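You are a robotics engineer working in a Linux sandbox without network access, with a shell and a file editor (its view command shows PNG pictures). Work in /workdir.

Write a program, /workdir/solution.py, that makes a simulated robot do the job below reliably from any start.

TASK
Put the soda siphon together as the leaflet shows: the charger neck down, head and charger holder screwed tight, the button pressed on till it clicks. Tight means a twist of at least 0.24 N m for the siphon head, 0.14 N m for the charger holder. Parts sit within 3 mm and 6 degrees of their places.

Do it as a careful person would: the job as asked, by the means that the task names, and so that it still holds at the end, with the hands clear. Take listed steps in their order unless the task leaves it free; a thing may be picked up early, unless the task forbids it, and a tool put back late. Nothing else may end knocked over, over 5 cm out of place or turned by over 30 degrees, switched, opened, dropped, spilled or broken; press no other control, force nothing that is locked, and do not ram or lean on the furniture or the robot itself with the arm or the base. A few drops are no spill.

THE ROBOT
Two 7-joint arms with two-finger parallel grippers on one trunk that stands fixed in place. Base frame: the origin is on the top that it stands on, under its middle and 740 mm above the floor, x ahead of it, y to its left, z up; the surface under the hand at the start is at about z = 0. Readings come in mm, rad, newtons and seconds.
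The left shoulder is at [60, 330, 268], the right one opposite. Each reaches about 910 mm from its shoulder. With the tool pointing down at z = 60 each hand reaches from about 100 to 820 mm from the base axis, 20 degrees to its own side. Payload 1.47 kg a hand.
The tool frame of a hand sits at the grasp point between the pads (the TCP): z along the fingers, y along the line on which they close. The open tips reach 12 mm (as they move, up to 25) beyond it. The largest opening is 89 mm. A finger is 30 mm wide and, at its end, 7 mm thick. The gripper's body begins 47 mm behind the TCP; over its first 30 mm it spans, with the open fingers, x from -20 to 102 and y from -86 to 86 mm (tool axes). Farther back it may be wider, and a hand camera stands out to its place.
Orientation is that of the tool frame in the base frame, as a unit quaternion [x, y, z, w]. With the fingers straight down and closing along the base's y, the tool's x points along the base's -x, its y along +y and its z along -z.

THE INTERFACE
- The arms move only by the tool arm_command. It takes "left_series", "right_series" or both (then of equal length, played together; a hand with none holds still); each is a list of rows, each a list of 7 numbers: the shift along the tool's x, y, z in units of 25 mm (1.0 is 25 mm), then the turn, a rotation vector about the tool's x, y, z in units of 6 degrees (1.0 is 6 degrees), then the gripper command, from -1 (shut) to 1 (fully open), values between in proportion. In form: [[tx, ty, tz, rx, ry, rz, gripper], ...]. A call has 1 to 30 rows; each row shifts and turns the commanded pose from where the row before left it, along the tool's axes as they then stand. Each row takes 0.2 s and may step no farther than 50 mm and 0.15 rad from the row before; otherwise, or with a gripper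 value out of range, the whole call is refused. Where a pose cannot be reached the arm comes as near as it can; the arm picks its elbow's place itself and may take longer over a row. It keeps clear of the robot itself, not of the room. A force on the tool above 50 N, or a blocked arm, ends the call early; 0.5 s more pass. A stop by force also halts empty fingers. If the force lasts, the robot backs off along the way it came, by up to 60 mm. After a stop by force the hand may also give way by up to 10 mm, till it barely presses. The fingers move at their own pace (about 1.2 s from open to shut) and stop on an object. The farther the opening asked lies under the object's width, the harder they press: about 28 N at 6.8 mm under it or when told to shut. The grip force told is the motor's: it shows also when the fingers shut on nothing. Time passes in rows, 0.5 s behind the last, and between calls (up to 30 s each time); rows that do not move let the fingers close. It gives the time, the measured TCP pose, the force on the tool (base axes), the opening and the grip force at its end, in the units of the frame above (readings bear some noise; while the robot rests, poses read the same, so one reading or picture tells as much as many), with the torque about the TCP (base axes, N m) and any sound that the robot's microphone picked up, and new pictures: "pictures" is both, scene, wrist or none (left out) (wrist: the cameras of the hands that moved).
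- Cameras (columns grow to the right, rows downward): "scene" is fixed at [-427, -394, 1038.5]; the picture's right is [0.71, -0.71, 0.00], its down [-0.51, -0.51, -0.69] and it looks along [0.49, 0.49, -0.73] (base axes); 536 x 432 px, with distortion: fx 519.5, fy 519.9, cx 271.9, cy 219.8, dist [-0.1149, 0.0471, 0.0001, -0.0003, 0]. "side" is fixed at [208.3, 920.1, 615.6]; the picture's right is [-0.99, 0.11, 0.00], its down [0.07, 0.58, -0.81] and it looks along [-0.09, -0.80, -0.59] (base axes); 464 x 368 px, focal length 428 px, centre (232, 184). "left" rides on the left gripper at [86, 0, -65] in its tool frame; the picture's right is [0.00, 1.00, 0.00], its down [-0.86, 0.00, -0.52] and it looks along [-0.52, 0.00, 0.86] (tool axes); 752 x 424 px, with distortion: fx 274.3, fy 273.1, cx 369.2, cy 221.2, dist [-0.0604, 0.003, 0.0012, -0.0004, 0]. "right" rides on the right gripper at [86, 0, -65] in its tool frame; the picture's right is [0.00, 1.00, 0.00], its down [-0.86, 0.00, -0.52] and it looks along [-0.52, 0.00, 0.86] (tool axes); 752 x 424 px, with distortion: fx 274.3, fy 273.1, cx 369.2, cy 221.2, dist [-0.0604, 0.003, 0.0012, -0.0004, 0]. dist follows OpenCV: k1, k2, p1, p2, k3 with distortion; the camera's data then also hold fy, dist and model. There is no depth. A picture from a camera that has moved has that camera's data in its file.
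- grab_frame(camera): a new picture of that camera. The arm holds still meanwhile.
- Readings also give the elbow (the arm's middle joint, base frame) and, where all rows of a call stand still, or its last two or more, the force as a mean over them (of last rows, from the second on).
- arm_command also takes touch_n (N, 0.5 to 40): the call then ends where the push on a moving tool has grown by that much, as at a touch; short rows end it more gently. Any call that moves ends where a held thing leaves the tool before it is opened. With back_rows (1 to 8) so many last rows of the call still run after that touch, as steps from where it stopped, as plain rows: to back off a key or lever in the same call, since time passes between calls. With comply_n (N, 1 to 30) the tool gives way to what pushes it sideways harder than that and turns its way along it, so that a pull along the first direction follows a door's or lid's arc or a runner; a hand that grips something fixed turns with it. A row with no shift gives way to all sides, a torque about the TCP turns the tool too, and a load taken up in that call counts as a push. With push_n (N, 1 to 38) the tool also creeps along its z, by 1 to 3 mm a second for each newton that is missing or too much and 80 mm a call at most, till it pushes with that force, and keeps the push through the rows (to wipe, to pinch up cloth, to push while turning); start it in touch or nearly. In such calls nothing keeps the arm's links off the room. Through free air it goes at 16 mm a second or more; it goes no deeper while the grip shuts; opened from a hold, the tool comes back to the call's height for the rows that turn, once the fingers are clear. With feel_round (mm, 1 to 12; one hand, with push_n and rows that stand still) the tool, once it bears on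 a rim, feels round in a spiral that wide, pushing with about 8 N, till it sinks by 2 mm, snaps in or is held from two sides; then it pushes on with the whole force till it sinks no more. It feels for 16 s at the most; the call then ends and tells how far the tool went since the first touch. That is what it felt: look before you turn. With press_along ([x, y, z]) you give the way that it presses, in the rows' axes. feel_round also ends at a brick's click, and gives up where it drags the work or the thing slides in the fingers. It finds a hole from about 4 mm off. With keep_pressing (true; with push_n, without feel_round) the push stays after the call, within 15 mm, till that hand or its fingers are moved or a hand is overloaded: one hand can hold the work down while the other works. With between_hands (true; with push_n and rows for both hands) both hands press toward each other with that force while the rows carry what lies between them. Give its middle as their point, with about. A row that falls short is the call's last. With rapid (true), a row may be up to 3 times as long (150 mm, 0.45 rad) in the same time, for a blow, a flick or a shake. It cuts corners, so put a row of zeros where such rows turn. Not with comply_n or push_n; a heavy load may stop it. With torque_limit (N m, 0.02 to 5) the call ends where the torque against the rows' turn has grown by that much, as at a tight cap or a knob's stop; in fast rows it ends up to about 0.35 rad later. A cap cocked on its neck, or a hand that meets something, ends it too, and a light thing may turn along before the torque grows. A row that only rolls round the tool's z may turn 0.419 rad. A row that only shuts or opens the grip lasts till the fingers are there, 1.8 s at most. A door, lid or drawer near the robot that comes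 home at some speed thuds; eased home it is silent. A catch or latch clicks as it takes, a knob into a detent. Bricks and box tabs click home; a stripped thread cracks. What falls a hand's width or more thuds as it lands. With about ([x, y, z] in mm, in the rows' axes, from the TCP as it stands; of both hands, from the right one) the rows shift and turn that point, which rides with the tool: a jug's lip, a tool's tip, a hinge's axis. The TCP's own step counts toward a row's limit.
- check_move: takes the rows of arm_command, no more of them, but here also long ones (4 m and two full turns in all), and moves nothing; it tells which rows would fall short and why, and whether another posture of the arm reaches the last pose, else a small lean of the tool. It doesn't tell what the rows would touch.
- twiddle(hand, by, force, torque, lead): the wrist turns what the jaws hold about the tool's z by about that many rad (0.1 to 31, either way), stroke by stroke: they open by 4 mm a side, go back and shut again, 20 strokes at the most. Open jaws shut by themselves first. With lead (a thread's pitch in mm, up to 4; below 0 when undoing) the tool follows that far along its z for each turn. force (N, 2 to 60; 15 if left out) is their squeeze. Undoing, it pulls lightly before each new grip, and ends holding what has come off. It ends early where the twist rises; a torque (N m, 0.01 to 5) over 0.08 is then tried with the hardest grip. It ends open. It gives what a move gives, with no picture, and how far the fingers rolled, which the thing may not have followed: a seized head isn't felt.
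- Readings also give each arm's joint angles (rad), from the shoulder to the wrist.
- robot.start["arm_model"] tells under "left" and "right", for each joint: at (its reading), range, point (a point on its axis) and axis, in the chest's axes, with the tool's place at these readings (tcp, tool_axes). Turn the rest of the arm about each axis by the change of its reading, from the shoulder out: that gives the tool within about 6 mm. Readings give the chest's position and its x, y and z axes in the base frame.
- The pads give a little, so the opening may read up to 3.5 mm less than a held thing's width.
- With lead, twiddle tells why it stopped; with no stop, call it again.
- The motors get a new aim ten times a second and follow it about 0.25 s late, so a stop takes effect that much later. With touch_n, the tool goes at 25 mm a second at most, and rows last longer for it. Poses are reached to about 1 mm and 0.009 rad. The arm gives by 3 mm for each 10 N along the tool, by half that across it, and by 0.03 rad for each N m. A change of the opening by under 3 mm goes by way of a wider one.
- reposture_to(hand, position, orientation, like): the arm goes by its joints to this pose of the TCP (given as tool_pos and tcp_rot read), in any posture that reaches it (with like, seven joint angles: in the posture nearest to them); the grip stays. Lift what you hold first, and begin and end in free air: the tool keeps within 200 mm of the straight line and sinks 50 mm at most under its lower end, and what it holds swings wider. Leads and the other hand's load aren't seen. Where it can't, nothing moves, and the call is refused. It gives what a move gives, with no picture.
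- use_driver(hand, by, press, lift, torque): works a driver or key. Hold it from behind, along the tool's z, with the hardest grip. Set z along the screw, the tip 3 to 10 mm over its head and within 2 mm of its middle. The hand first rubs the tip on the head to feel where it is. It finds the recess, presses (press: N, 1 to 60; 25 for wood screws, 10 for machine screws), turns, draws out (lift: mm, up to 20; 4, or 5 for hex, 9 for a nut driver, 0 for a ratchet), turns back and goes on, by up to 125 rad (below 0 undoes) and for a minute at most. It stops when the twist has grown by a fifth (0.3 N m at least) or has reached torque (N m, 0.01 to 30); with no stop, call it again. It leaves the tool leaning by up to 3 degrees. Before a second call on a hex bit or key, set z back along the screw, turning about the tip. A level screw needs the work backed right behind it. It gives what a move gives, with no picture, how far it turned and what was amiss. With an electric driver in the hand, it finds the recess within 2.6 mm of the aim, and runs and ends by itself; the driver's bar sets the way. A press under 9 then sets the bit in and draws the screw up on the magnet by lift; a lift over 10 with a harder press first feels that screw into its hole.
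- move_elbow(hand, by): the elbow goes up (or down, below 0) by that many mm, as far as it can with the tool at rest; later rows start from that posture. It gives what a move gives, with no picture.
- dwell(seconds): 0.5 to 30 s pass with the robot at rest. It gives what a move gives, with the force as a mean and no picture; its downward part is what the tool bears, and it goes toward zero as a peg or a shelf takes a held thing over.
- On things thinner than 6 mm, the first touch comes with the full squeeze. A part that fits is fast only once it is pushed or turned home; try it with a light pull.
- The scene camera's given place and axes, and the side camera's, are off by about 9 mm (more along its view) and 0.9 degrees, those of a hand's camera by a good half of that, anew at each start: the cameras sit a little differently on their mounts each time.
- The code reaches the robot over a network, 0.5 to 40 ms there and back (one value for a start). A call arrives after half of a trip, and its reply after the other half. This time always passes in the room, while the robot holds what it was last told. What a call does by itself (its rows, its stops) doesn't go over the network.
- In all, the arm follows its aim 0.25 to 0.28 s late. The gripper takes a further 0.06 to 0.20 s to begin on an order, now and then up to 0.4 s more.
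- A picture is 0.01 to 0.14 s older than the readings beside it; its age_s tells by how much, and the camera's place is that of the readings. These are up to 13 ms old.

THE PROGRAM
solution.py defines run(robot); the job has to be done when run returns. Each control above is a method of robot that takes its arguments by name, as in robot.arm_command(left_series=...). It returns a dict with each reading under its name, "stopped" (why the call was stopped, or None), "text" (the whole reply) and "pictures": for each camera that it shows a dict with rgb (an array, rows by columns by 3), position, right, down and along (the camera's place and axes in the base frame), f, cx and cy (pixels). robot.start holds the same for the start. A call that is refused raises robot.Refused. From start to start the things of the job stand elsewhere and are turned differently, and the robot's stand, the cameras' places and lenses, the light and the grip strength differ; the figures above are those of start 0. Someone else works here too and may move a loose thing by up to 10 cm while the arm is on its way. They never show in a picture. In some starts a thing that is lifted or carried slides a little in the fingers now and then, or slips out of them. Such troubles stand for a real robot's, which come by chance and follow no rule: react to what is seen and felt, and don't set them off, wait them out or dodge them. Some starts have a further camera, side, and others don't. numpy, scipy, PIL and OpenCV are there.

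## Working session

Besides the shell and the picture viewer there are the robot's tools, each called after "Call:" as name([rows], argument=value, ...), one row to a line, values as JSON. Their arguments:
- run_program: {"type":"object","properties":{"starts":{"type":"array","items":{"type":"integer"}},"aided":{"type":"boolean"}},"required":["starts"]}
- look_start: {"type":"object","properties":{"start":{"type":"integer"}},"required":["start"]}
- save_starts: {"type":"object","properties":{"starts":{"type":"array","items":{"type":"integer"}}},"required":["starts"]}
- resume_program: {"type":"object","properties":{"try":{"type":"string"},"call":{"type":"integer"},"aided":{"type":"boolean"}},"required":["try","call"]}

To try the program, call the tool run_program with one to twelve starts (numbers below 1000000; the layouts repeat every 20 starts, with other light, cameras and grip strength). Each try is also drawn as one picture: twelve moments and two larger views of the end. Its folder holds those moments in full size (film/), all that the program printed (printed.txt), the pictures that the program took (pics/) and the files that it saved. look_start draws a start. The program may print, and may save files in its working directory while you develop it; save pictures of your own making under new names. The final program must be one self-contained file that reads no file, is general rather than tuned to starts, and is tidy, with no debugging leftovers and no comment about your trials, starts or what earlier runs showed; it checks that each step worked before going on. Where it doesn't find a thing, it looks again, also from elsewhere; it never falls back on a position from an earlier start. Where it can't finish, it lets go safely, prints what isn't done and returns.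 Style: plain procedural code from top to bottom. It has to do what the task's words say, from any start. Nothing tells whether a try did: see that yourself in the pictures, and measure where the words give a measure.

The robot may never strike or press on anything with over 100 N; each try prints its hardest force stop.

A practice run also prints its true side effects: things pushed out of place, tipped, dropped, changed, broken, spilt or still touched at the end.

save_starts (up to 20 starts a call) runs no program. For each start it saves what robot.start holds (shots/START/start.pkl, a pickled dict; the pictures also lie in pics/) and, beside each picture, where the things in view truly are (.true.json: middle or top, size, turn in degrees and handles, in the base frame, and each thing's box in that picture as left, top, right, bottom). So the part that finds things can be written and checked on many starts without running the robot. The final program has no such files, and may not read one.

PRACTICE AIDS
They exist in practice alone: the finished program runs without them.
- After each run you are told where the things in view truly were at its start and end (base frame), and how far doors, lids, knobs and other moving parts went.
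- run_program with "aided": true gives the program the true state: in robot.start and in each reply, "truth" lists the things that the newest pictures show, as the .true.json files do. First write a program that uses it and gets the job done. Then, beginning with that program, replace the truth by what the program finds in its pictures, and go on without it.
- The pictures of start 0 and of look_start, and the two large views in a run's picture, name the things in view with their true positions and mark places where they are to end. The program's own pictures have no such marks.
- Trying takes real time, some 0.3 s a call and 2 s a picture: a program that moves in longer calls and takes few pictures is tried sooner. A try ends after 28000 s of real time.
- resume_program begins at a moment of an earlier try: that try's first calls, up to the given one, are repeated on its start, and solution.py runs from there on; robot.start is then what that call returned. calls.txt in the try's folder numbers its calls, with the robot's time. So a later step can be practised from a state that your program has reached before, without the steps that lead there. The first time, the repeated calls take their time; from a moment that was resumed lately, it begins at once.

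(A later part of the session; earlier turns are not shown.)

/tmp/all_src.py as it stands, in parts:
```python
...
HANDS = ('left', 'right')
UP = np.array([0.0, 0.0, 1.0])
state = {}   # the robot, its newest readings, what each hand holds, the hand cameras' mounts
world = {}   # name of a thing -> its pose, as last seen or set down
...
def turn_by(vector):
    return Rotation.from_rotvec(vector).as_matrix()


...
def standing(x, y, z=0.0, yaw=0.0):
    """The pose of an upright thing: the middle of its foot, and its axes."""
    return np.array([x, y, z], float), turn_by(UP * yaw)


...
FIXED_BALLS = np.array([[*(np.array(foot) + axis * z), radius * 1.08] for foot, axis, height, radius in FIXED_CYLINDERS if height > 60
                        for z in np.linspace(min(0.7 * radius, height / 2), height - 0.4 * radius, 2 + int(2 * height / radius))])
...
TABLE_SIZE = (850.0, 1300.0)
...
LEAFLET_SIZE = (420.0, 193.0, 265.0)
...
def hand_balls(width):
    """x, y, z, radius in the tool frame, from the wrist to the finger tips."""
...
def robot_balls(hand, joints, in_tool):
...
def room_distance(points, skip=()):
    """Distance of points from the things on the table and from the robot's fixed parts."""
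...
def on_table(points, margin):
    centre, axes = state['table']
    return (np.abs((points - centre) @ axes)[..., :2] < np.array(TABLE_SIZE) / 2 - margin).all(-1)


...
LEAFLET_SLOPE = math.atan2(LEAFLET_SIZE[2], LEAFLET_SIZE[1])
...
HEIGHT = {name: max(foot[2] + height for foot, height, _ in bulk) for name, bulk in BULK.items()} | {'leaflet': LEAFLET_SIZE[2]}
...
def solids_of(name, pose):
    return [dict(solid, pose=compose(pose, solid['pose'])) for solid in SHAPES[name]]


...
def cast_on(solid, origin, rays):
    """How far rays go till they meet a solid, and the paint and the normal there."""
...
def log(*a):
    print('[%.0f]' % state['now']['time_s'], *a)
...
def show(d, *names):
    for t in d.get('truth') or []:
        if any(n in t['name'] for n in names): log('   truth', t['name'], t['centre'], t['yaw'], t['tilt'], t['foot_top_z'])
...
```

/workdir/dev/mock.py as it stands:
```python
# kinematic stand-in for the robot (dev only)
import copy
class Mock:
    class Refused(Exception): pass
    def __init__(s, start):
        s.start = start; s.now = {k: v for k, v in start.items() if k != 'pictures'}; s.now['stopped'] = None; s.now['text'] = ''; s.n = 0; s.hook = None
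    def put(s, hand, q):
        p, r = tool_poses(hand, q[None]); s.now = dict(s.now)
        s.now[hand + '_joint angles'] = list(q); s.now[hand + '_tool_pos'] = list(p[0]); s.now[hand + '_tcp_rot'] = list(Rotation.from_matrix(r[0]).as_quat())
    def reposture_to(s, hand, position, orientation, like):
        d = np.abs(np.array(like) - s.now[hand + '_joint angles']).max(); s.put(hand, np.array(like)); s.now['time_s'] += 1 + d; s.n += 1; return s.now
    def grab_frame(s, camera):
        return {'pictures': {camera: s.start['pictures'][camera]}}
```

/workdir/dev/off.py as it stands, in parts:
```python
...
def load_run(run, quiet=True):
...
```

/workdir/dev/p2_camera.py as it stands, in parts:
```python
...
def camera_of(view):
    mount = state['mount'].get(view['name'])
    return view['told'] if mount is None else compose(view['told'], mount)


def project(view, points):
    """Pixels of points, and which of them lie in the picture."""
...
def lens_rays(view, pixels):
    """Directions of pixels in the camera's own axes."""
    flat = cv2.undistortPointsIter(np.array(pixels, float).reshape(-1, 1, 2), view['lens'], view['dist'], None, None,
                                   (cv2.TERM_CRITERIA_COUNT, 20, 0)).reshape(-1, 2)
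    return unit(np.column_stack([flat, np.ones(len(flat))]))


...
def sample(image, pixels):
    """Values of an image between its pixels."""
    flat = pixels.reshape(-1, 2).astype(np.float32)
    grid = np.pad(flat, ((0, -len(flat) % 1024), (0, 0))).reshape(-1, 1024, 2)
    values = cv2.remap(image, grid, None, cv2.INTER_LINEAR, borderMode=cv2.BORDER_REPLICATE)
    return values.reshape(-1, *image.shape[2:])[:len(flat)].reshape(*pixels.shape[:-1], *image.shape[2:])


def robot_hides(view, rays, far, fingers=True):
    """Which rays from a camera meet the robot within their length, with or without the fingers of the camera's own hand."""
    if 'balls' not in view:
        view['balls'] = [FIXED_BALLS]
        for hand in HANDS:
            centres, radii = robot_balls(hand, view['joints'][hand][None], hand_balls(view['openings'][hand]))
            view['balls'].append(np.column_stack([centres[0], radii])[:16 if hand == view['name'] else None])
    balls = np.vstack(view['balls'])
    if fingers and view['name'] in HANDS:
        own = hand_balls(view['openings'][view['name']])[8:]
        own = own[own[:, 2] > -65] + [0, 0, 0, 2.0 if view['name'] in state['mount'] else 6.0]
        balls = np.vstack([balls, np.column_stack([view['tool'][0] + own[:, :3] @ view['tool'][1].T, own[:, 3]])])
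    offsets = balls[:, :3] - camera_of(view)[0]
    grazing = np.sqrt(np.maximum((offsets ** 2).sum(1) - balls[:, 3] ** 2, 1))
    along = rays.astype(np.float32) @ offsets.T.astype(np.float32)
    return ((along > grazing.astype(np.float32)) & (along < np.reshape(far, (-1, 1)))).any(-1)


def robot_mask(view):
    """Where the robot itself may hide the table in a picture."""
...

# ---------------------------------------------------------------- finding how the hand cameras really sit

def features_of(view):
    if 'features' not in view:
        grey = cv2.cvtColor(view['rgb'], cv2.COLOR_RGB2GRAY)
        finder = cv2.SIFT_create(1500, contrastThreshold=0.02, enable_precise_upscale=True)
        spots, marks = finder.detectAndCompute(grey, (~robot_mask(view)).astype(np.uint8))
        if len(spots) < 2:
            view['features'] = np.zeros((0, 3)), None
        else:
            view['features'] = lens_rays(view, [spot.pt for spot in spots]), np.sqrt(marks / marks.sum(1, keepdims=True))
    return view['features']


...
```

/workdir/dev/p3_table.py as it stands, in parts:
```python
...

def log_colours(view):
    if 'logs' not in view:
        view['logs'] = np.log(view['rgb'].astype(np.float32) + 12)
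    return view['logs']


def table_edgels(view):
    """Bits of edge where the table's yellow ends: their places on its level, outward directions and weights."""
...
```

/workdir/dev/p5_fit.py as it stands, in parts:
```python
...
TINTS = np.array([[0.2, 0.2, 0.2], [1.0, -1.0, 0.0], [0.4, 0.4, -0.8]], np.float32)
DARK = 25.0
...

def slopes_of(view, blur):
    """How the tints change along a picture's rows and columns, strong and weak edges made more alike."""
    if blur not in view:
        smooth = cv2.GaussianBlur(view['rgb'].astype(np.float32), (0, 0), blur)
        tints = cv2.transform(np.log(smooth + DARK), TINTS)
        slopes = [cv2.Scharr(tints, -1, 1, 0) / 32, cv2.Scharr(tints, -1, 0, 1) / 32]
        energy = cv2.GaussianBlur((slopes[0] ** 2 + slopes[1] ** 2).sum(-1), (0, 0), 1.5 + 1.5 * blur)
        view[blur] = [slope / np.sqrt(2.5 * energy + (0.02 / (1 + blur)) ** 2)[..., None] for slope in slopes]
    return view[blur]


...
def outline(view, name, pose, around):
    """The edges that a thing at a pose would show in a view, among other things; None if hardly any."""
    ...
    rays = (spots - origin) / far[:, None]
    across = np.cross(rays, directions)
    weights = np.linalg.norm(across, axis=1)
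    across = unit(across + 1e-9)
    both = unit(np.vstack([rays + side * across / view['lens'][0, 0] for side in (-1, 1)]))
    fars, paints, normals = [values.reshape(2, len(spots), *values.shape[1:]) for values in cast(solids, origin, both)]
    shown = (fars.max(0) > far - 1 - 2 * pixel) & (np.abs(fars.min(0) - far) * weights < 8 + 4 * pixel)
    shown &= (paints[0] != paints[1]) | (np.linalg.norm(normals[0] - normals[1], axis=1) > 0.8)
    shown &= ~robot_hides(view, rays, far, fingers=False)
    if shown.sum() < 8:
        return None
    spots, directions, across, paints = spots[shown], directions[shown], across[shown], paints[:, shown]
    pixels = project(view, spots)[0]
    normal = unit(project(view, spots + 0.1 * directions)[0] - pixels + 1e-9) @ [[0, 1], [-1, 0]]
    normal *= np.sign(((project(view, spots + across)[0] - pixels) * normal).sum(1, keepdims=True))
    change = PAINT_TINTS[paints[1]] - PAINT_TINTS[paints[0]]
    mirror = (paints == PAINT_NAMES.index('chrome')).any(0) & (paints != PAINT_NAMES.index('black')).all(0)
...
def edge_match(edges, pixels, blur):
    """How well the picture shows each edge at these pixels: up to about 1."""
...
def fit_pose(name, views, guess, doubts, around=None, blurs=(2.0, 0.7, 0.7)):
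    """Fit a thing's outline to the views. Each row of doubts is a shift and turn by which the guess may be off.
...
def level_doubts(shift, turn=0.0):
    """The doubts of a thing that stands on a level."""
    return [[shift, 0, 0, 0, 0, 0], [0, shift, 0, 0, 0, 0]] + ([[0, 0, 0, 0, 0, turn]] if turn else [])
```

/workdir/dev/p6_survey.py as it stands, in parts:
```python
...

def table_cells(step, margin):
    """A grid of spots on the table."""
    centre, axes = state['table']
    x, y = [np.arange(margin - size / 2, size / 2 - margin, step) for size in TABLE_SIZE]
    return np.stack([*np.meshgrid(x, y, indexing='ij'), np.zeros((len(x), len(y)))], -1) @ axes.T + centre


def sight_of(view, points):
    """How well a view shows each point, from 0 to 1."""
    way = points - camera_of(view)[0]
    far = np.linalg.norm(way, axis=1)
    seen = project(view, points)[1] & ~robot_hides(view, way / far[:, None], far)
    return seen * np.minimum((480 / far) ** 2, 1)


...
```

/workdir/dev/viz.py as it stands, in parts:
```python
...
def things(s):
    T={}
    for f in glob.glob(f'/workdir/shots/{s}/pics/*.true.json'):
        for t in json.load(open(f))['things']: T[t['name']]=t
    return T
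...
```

```bash
cd /workdir && python - <<'E'
s=open('dev/p2_camera.py').read()
a=s.index('def robot_hides'); b=s.index('# ---------------------------------------------------------------- finding how')
s=s[:a]+'''def robot_depth(view, rays, fingers=True):
    """How far rays from a camera go till they meet the robot, with or without the fingers of the camera's own hand."""
    if 'balls' not in view:
        view['balls'] = [FIXED_BALLS]
        for hand in HANDS:
            centres, radii = robot_balls(hand, view['joints'][hand][None], hand_balls(view['openings'][hand]))
            view['balls'].append(np.column_stack([centres[0], radii])[:16 if hand == view['name'] else None])
    balls = np.vstack(view['balls'])
    if fingers and view['name'] in HANDS:
        own = hand_balls(view['openings'][view['name']])[8:]
        own = own[own[:, 2] > -65] + [0, 0, 0, 2.0 if view['name'] in state['mount'] else 6.0]
        balls = np.vstack([balls, np.column_stack([view['tool'][0] + own[:, :3] @ view['tool'][1].T, own[:, 3]])])
    offsets = (balls[:, :3] - camera_of(view)[0]).astype(np.float32)
    grazing = np.sqrt(np.maximum((offsets ** 2).sum(1) - balls[:, 3] ** 2, 1)).astype(np.float32)
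    along = rays.astype(np.float32) @ offsets.T
    return np.where(along > grazing, along, np.float32(1e4)).min(-1)


def depth_map(view, solids=()):
    """How far each pixel sees before the robot, or one of these solids, is in the way."""
    rows, columns = view['size']
    place, rot = camera_of(view)
    grid = np.mgrid[1:rows:4, 1:columns:4][::-1].transpose(1, 2, 0)
    rays = lens_rays(view, grid.reshape(-1, 2)) @ rot.T
    depth = np.min([robot_depth(view, rays)] + [cast_on(solid, place, rays)[0] for solid in solids], 0)
    return cv2.resize(depth.reshape(grid.shape[:2]).astype(np.float32), (columns, rows), interpolation=cv2.INTER_NEAREST)


'''+s[b:]
s=s.replace("(~robot_mask(view)).astype(np.uint8)","(depth_map(view) > 2000).astype(np.uint8)")
open('dev/p2_camera.py','w').write(s)
s=open('dev/p3_table.py').read().replace("~robot_mask(view)","(depth_map(view) > 3000)")
s=s.replace('''def log_colours(view):
    if 'logs' not in view:
        view['logs'] = np.log(view['rgb'].astype(np.float32) + 12)
    return view['logs']


''','').replace("log_colours(view)","np.log(view['rgb'].astype(np.float32) + 12)")
open('dev/p3_table.py','w').write(s)
s=open('dev/p5_fit.py').read().replace("~robot_hides(view, rays, far, fingers=False)","robot_depth(view, rays, fingers=False) > far")
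s=s.replace("""        smooth = cv2.GaussianBlur(view['rgb'].astype(np.float32), (0, 0), blur)
        tints = cv2.transform(np.log(smooth + DARK), TINTS)
""","""        tints = tints_of(view, blur)
""").replace("def slopes_of(","""def tints_of(view, blur):
    return cv2.transform(np.log(cv2.GaussianBlur(view['rgb'].astype(np.float32), (0, 0), blur) + DARK), TINTS)


def slopes_of(""")
open('dev/p5_fit.py','w').write(s)
s=open('dev/p6_survey.py').read().replace("~robot_hides(view, way / far[:, None], far)","(robot_depth(view, way / far[:, None]) > far)")
open('dev/p6_survey.py','w').write(s)
E
mv dev/p6_survey.py dev/p7_survey.py
cat > dev/p6_find.py <<'E'


# ---------------------------------------------------------------- finding the things on the table

# lightness, redness and yellowness that a paint shows against the table
SEEN_TINTS = {'teal': (-0.45, -0.58, -0.22), 'white': (0.09, -0.03, -0.11), 'grey': (-0.03, -0.04, -0.12),
              'red': (-0.3, 0.68, 0.33), 'black': (-0.66, -0.03, -0.1), 'yellow': (-0.13, 0.11, 0.58),
              'gold': (-0.38, 0.2, 0.55), 'wood': (-0.14, 0.18, 0.22)}

# height, radius and paint of the rings by which a standing thing shows
MARKS = {'bottle': [(40, 0, 'teal'), (100, 20, 'teal')], 'level tube': [(40, 12, 'white')], 'gasket': [(7, 11, 'red')],
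         'head': [(12, 0, 'black'), (40, 19, 'black')], 'button': [(12, 4, 'yellow')],
         'charger': [(25, 0, 'gold'), (50, 0, 'gold')], 'holder': [(25, 0, 'black'), (70, 8, 'grey')], 'rack': [(40, 0, 'wood')]}
CELL = 4.0


def table_cells(step, margin):
    """A grid of spots on the table."""
    centre, axes = state['table']
    x, y = [np.arange(margin - size / 2, size / 2 - margin, step) for size in TABLE_SIZE]
    return np.stack([*np.meshgrid(x, y, indexing='ij'), np.zeros((len(x), len(y)))], -1) @ axes.T + centre


def prepare(view):
    """Give a view its tints against the table's, and the depths at which the robot or the leaflet hides things."""
    if 'tints' not in view:
        view['depth'] = depth_map(view, solids_of('leaflet', world['leaflet']) if 'leaflet' in world else ())
        tints = tints_of(view, 0.8)
        weights, pixels = sight_in(view, table_cells(12, 15))
        view['tints'] = tints - np.median(sample(tints, pixels[weights > 0]) if weights.any() else tints[0], 0)
    return view


def sight_in(view, points):
    """How well a prepared view shows each point, from 0 to 1, and at which pixel."""
    pixels, inside = project(view, points)
    far = np.linalg.norm(points - camera_of(view)[0], axis=-1)
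    return (inside & (far < sample(view['depth'], pixels)) & (far < 900)) * np.minimum((450 / far) ** 2, 1), pixels


def paint_maps(views, cells, marks):
    """For each height and paint: how much the views agree that this paint is at this height over each cell."""
    sums = {mark: 0.0 for mark in marks}
    seen = {height: 0.2 for height, _ in marks}
    for view in map(prepare, views):
        for height in seen:
            weights, pixels = sight_in(view, cells + UP * height)
            seen[height] = seen[height] + weights
            tints = sample(view['tints'], pixels)
            for paint in [paint for at, paint in marks if at == height]:
                wanted = np.array(SEEN_TINTS[paint], np.float32)
                off = (tints - wanted) / (np.array([0.17, 0.04, 0.02], np.float32) + np.abs(wanted) * [0.1, 0.3, 0.3])
                sums[height, paint] = sums[height, paint] + weights * np.exp(-0.5 * np.einsum('...i,...i', off, off))
    return {mark: (total / seen[mark[0]]).astype(np.float32) for mark, total in sums.items()}


def likely_spots(maps, cells, marks, free, count):
    """The free cells where the marks show best, each with how well."""
    likeness = 1.0
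    for height, radius, paint in marks:
        ring = np.exp(-(np.hypot(*np.mgrid[-7:8, -7:8]) - radius / CELL) ** 2).astype(np.float32)
        likeness = likeness * (cv2.filter2D(maps[height, paint], -1, ring / ring.sum()).clip(0) + 0.02) ** (1 / len(marks))
    likeness = (likeness - cv2.GaussianBlur(likeness, (0, 0), 40 / CELL)) * free
    peaks = (likeness == ndimage.maximum_filter(likeness, 9)) & (likeness > 0.04)
    order = np.argsort(-likeness[peaks])[:count]
    return list(zip(cells[peaks][order], likeness[peaks][order]))


def nearest_views(views, point, count):
    seeing = [view for view in views if sight_in(prepare(view), point[None])[0][0] > 0]
    return sorted(seeing, key=lambda view: np.linalg.norm(camera_of(view)[0] - point))[:count]


def match_at(name, views, pose, blur=1.4):
    """How well a thing's outline at a pose matches the views."""
    outlines = [edges for edges in (outline(view, name, pose, world) for view in views) if edges]
    total = sum(edge_match(edges, edges['pixels'], blur) @ edges['weights'] for edges in outlines)
    return total / (5 + sum(edges['weights'].sum() for edges in outlines))


def fit_standing(name, views, foot, doubt):
    """Fit an upright thing near a spot; for the head, find which way the spout points too."""
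    views = nearest_views(views, foot + UP * HEIGHT[name] * 0.6, 5)
    pose, match, amount = fit_pose(name, views, standing(*foot), level_doubts(doubt))
    if name == 'head' and match > 0.15:
        pose = max((standing(*pose[0], yaw) for yaw in np.arange(20) * math.pi / 10), key=lambda p: match_at(name, views[:3], p, 2.0))
        pose, match, amount = fit_pose(name, views, pose, level_doubts(1.5, 0.15))
    return pose, match * amount / (amount + 5)


def find_leaflet(views, spots):
    """The leaflet is the sloping sheet on which most of the spots lie that were matched between pictures."""
    spots = spots[on_table(spots, -20) & (spots[:, 2] > 12) & (spots[:, 2] < LEAFLET_SIZE[2])]
    best, most = None, 25
    for yaw in np.radians(np.arange(0, 360, 1.0)):
        local = spots @ turn_by(UP * yaw)
        feet = local[:, 1] - local[:, 2] / math.tan(LEAFLET_SLOPE)
        counts, bins = np.histogram(feet, np.arange(-1500, 1500, 4))
        near = np.abs(feet - bins[np.convolve(counts, [1, 1], 'same').argmax()]) < 6
        if near.sum() > most:
            middle = np.percentile(local[near, 0], [2, 98]).mean(), np.median(feet[near]) + LEAFLET_SIZE[1] / 2, 0
            best, most = standing(*turn_by(UP * yaw) @ middle, yaw), near.sum()
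    if best is None:
        return None
    doubts = [[*(25 * best[1][:, 0]), 0, 0, 0], [*(3 * best[1][:, 1]), 0, 0, 0], [0, 0, 0, 0, 0, 0.01]]
    pose, match, amount = fit_pose('leaflet', views, best, doubts)
    log('leaflet', most, pose[0] - best[0], match)  #DEV
    return pose


def find_rack(views, cells, wood):
    """The rack is the largest patch of wood colour."""
    patches, count = ndimage.label(cv2.GaussianBlur(wood, (0, 0), 2.0) > max(0.4 * wood.max(), 0.1))
    if not count:
        return None
    spots = cells[patches == 1 + np.bincount(patches.ravel())[1:].argmax()]
    lengthwise = np.linalg.svd(spots - spots.mean(0), full_matrices=False)[2][0]
    guess = standing(*spots.mean(0), math.atan2(lengthwise[1], lengthwise[0]))
    doubts = [[*(12 * lengthwise), 0, 0, 0], [*(5 * np.cross(UP, lengthwise)), 0, 0, 0], [0, 0, 0, 0, 0, 0.05]]
    pose, match, _ = fit_pose('rack', nearest_views(views, guess[0] + UP * 40, 5), guess, doubts)
    log('rack', len(spots), pose[0] - guess[0], match)  #DEV
    return pose if match > 0.25 else None


def find_standing(names, views, near=None):
    """Look for parts that stand on the table, anywhere or near a spot, and note those that show."""
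    cells = table_cells(CELL, 5)
    if near is not None:
        close = np.argwhere(np.linalg.norm(cells - near * [1, 1, 0], axis=-1) < 190)
        if not len(close):
            return
        cells = cells[close[:, 0].min():close[:, 0].max() + 1, close[:, 1].min():close[:, 1].max() + 1]
    maps = paint_maps(views, cells, {(height, paint) for name in names for height, _, paint in MARKS[name]})
    if 'rack' in names and (pose := find_rack(views, cells, maps[40, 'wood'])):
        world['rack'] = pose
    free = room_distance(cells + UP * 20) > 2
    found = []
    for name in [name for name in names if name != 'rack']:
        for foot, likeness in likely_spots(maps, cells, MARKS[name], free, 4):
            pose, match = fit_standing(name, views, foot, 4.0)
            found.append((match + 0.5 * likeness, name, pose))
            state.setdefault('cands', []).append((name, likeness, match, pose, foot))  #DEV
    for score, name, pose in sorted(found, key=lambda entry: -entry[0]):
        if score > 0.5 and name not in world and room_distance(pose[0] + UP * 7) > 5:
            world[name] = pose
E
python - <<'E'
s=open('/workdir/dev/p7_survey.py').read()
a=s.index('def table_cells'); b=s.index('def sight_of')
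open('/workdir/dev/p7_survey.py','w').write(s[:a]+s[b:])
E
cat > /tmp/t12.py <<'E'
import sys,time; sys.path.insert(0,'/workdir/dev')
from off import *
def yaw(p): return math.atan2(p[1][1,0],p[1][0,0])
def err(n,p,T): return '%.1f'%np.linalg.norm((p[0]-T[n][0])[:2])+('/%.0f°'%(((yaw(p)-yaw(T[n]))*57.3+90)%180-90 if n=='rack' else ((yaw(p)-yaw(T[n]))*57.3+180)%360-180) if n in('head','rack','leaflet') else '') if n in T else '?'
for run in sys.argv[1:]:
    V,T=load_run(run); S=[v for v in V if v['tag'] in('start','survey') and v['name'] in HANDS]
    t=time.time(); world['leaflet']=find_leaflet(S,state['points']); t1=time.time()
    find_standing(list(MARKS),S); t2=time.time()
    p,m=fit_standing('riser tube',S,world['rack'][0]+UP*6,3); world['riser tube']=p
    print(run,'%.1f %.1fs'%(t1-t,t2-t1),'riser %.2f'%m,{n[:7]:err(n,p,T) for n,p in world.items()})
    print('   ','; '.join(n[:6]+' '+' '.join('%s%.2f+%.2f'%('*' if np.linalg.norm(p[0]-T[n][0])<8 else '',m,l) for k,l,m,p,f in state['cands'] if k==n) for n in MARKS if n in T and n!='rack'))
E
cd /tmp; python t12.py 019_start33 019_start26 019_start22 019_start23
```

```text
[0] leaflet 404 [ -1.07 -17.16   0.  ] 0.35589312589734956
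[0] rack 927 [2.55 0.66 0.  ] 0.6377385926595698
019_start33 2.9 11.3s riser 0.65 {'leaflet': '4.6/0°', 'rack': '1.9/-0°', 'charger': '0.3', 'level t': '0.8', 'gasket': '1.8', 'button': '0.7', 'bottle': '0.8', 'head': '0.7/1°', 'holder': '1.1', 'riser t': '0.9'}
    bottle *0.64+0.47 0.03+0.09; level  *0.68+0.67 0.08+0.46 0.17+0.42 0.06+0.41; gasket *0.65+0.61 0.04+0.05; head *0.54+0.41 0.07+0.35 0.05+0.23 0.10+0.23; button *0.72+0.36 0.25+0.11; charge *0.74+0.61 0.19+0.22 0.04+0.10 0.14+0.08; holder *0.56+0.30 0.04+0.26 0.28+0.26 0.03+0.24
[0] leaflet 426 [  8.35 -21.67   0.  ] 0.35994157122005677
[0] rack 973 [1.15 0.57 0.  ] 0.649674604179005
019_start26 2.6 8.7s riser 0.61 {'leaflet': '2.1/1°', 'rack': '1.2/0°', 'charger': '0.8', 'gasket': '1.2', 'button': '0.3', 'bottle': '0.8', 'level t': '0.4', 'head': '0.3/-1°', 'holder': '0.8', 'riser t': '0.3'}
    bottle *0.61+0.46 0.04+0.06; level  *0.55+0.48 0.14+0.46 0.08+0.41 0.11+0.38; gasket *0.71+0.66; head *0.52+0.46 0.05+0.30 0.02+0.14 0.05+0.08; button *0.72+0.55 0.24+0.14; charge *0.72+0.72 0.11+0.05 0.05+0.04; holder *0.54+0.31 0.00+0.27 0.26+0.24 0.14+0.18
[0] leaflet 397 [  8.84 -10.65   0.  ] 0.38289179765786496
[0] rack 944 [2.42 0.9  0.  ] 0.6231647575188086
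019_start22 1.3 7.5s riser 0.69 {'leaflet': '3.9/-0°', 'rack': '0.7/-0°', 'charger': '1.0', 'gasket': '0.7', 'button': '0.9', 'level t': '0.8', 'bottle': '0.9', 'holder': '1.1', 'head': '0.9/0°', 'riser t': '0.8'}
    bottle *0.61+0.50 0.05+0.09 0.01+0.04; level  *0.58+0.56 0.12+0.48 0.11+0.45 0.11+0.43; gasket *0.73+0.67; head *0.47+0.39 0.11+0.25 0.05+0.11 0.13+0.10; button *0.73+0.61 0.27+0.12 0.00+0.05 0.03+0.05; charge *0.75+0.73 0.06+0.10 0.13+0.06 0.08+0.06; holder -0.02+0.26 0.13+0.26 0.03+0.25 *0.55+0.25
[0] leaflet 401 [16.11  9.98  0.  ] 0.37631293789690645
[0] rack 947 [-0.37  4.69  0.  ] 0.6916339530710869
019_start23 1.5 9.3s riser 0.55 {'leaflet': '1.9/0°', 'rack': '1.6/-0°', 'charger': '0.4', 'button': '0.9', 'gasket': '0.9', 'level t': '0.3', 'bottle': '0.3', 'head': '0.4/-1°', 'holder': '0.8', 'riser t': '0.6'}
    bottle *0.62+0.44 0.03+0.07; level  *0.63+0.59 0.05+0.42 0.08+0.41 0.07+0.40; gasket *0.71+0.47; head *0.51+0.48 0.06+0.25 0.08+0.17 0.20+0.13; button *0.74+0.59 0.23+0.22 0.16+0.09 0.04+0.04; charge *0.72+0.67 0.26+0.09 0.03+0.06 0.14+0.06; holder *0.52+0.37 0.03+0.30 0.26+0.28 -0.02+0.22
```

```bash
cd /workdir && grep -h "left the tool" runs/*/printed.txt | head -2 | cut -c1-300; echo; grep -n "over stem" -A16 runs/017_start16/printed.txt | cut -c1-230; grep -n "fine\|twiddle" runs/017_start16/printed.txt | cut -c1-200
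```

```text
[131]   call right reposture [ 181.4 -423.5  136.9] F [ 0.2 -0.1  0.7] T [ 0.    0.02 -0.02] w 0.0 19.4 stopped (right hand): the held thing left the tool; the commanded pose is now the measured one 
[152]   call right reposture [300.9 -64.  232.2] F [1.1 0.3 0.5] T [ 0.    0.05 -0.02] w 0.0 16.7 stopped (right hand): the held thing left the tool; the commanded pose is now the measured one ['heard: thud']

18:[297] over stem [ 218.  -184.8  230.1] q7 -0.08 F [ 0.6 -1.1  0. ] Tz 0.0 bottle [256.0, -194.0] 63 t0 z0.0 button [214.0, -189.0] -60 t0 z201.0 []
19-[300]   call right {'touch_n': 2} [ 218.6 -185.7  203.1] F [-0.2  0.  -1.7] T [ 0.   -0.04  0.01] w 18.9 24.2 stopped in row 15 (right hand): the force on the tool changed by as much as was asked; the commanded pose now  ['hear
20-[300] lowered to foot [ 214.73 -189.69  173.7 ] F [-0.2  0.  -1.7] stopped in row 15 (right hand): the force on the tool changed by as much as was asked; the commanded pose now lies on the row's line, as far along as the tool g
21-[300] touch [ 218.6 -185.7  203.1] q7 -0.08 F [-0.2  0.  -1.7] Tz 0.01 bottle [255.0, -194.0] 63 t0 z0.0 button [214.0, -190.0] -60 t0 z174.0 ['heard: snap', "stopped in row 15 (right hand): the force on the tool changed by as 
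22-[301] press [ 218.7 -185.7  203.1] q7 -0.08 F [0.3 0.  0.3] Tz 0.05  []
23-[303] press [ 218.7 -185.6  203.1] q7 -0.08 F [-0.7 -1.   2.6] Tz -0.03  []
24-[304] press [ 218.8 -185.3  203.2] q7 -0.08 F [-1.8 -0.7  7.4] Tz -0.05  []
25-[305] press [ 218.7 -185.4  203.1] q7 -0.08 F [-2.3 -0.9  8.6] Tz 0.0  []
26-[306] press [ 218.7 -185.2  203.1] q7 -0.08 F [-2.2 -1.9 11.6] Tz -0.06  []
27-[307] press [ 218.5 -185.2  203.4] q7 -0.08 F [-2.8 -2.2 14.4] Tz -0.03  []
28-[308] press [ 218.6 -184.8  203.4] q7 -0.08 F [-4.4 -2.6 15.8] Tz -0.02  []
29-[309] press [ 219.2 -184.7  203.2] q7 -0.08 F [-5.6 -1.9 18.3] Tz -0.01  []
30-[310] press [ 219.  -184.9  202.2] q7 -0.09 F [-5.6 -1.6 18.6] Tz -0.02  []
31-[312] press [ 218.8 -184.6  201.6] q7 -0.08 F [-4.2 -2.2 20.6] Tz -0.07  []
32-[313] press [ 219.  -184.2  201.6] q7 -0.08 F [-5.6 -2.8 24.3] Tz -0.08  []
33-[314] press [ 219.1 -184.6  201.5] q7 -0.08 F [-6.3 -3.3 26.2] Tz -0.09  []
34-[314] pressed [ 219.1 -184.6  201.5] q7 -0.08 F [-6.3 -3.3 26.2] Tz -0.09 bottle [256.0, -194.0] 63 t0 z0.0 button [215.0, -189.0] -58 t0 z174.0 []
7:[262] fine [ 255.  -194.3  174.6] q7 0.88 F [-1.2  1.6  3. ] Tz 0.43  []
8:[264] fine [ 255.  -194.1  174.5] q7 0.92 F [-1.8  0.9  3.9] Tz 0.4  []
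9:[266] fine [ 254.7 -194.   174.5] q7 0.96 F [-0.7 -0.1  2.9] Tz 0.44  []
10:[267] fine [ 254.9 -194.1  174.5] q7 0.99 F [-3.4  1.2  5.1] Tz 0.78  []
57:[420] twiddle [ 254.6 -195.6  258.6] q7 -0.10 F [0.1 0.1 0.8] Tz 0.02 bottle [255.0, -195.0] 64 t0 z0.0 holder [255.0, -195.0] 54 t0 z182.0 ['fingers rolled: 9.006', 'strokes: 4']
58:[451] twiddle [ 255.2 -195.6  254.7] q7 2.23 F [-0.7  0.  -0.1] Tz -0.03 bottle [255.0, -195.0] 65 t0 z0.0 holder [255.0, -195.0] -102 t0 z178.0 ['fingers rolled: 9.006', 'strokes: 4']
59:[489] twiddle [ 254.8 -194.8  251.4] q7 2.10 F [ 0.1 -0.3  0. ] Tz 0.01 bottle [255.0, -195.0] 65 t0 z0.0 holder [255.0, -195.0] -148 t0 z174.0 ['fingers rolled: 6.283', 'strokes: 4', 'stopped: the
60:[492] fine [ 254.9 -194.4  251.4] q7 2.13 F [-0.5 -0.9  5.5] Tz 0.46  []
```

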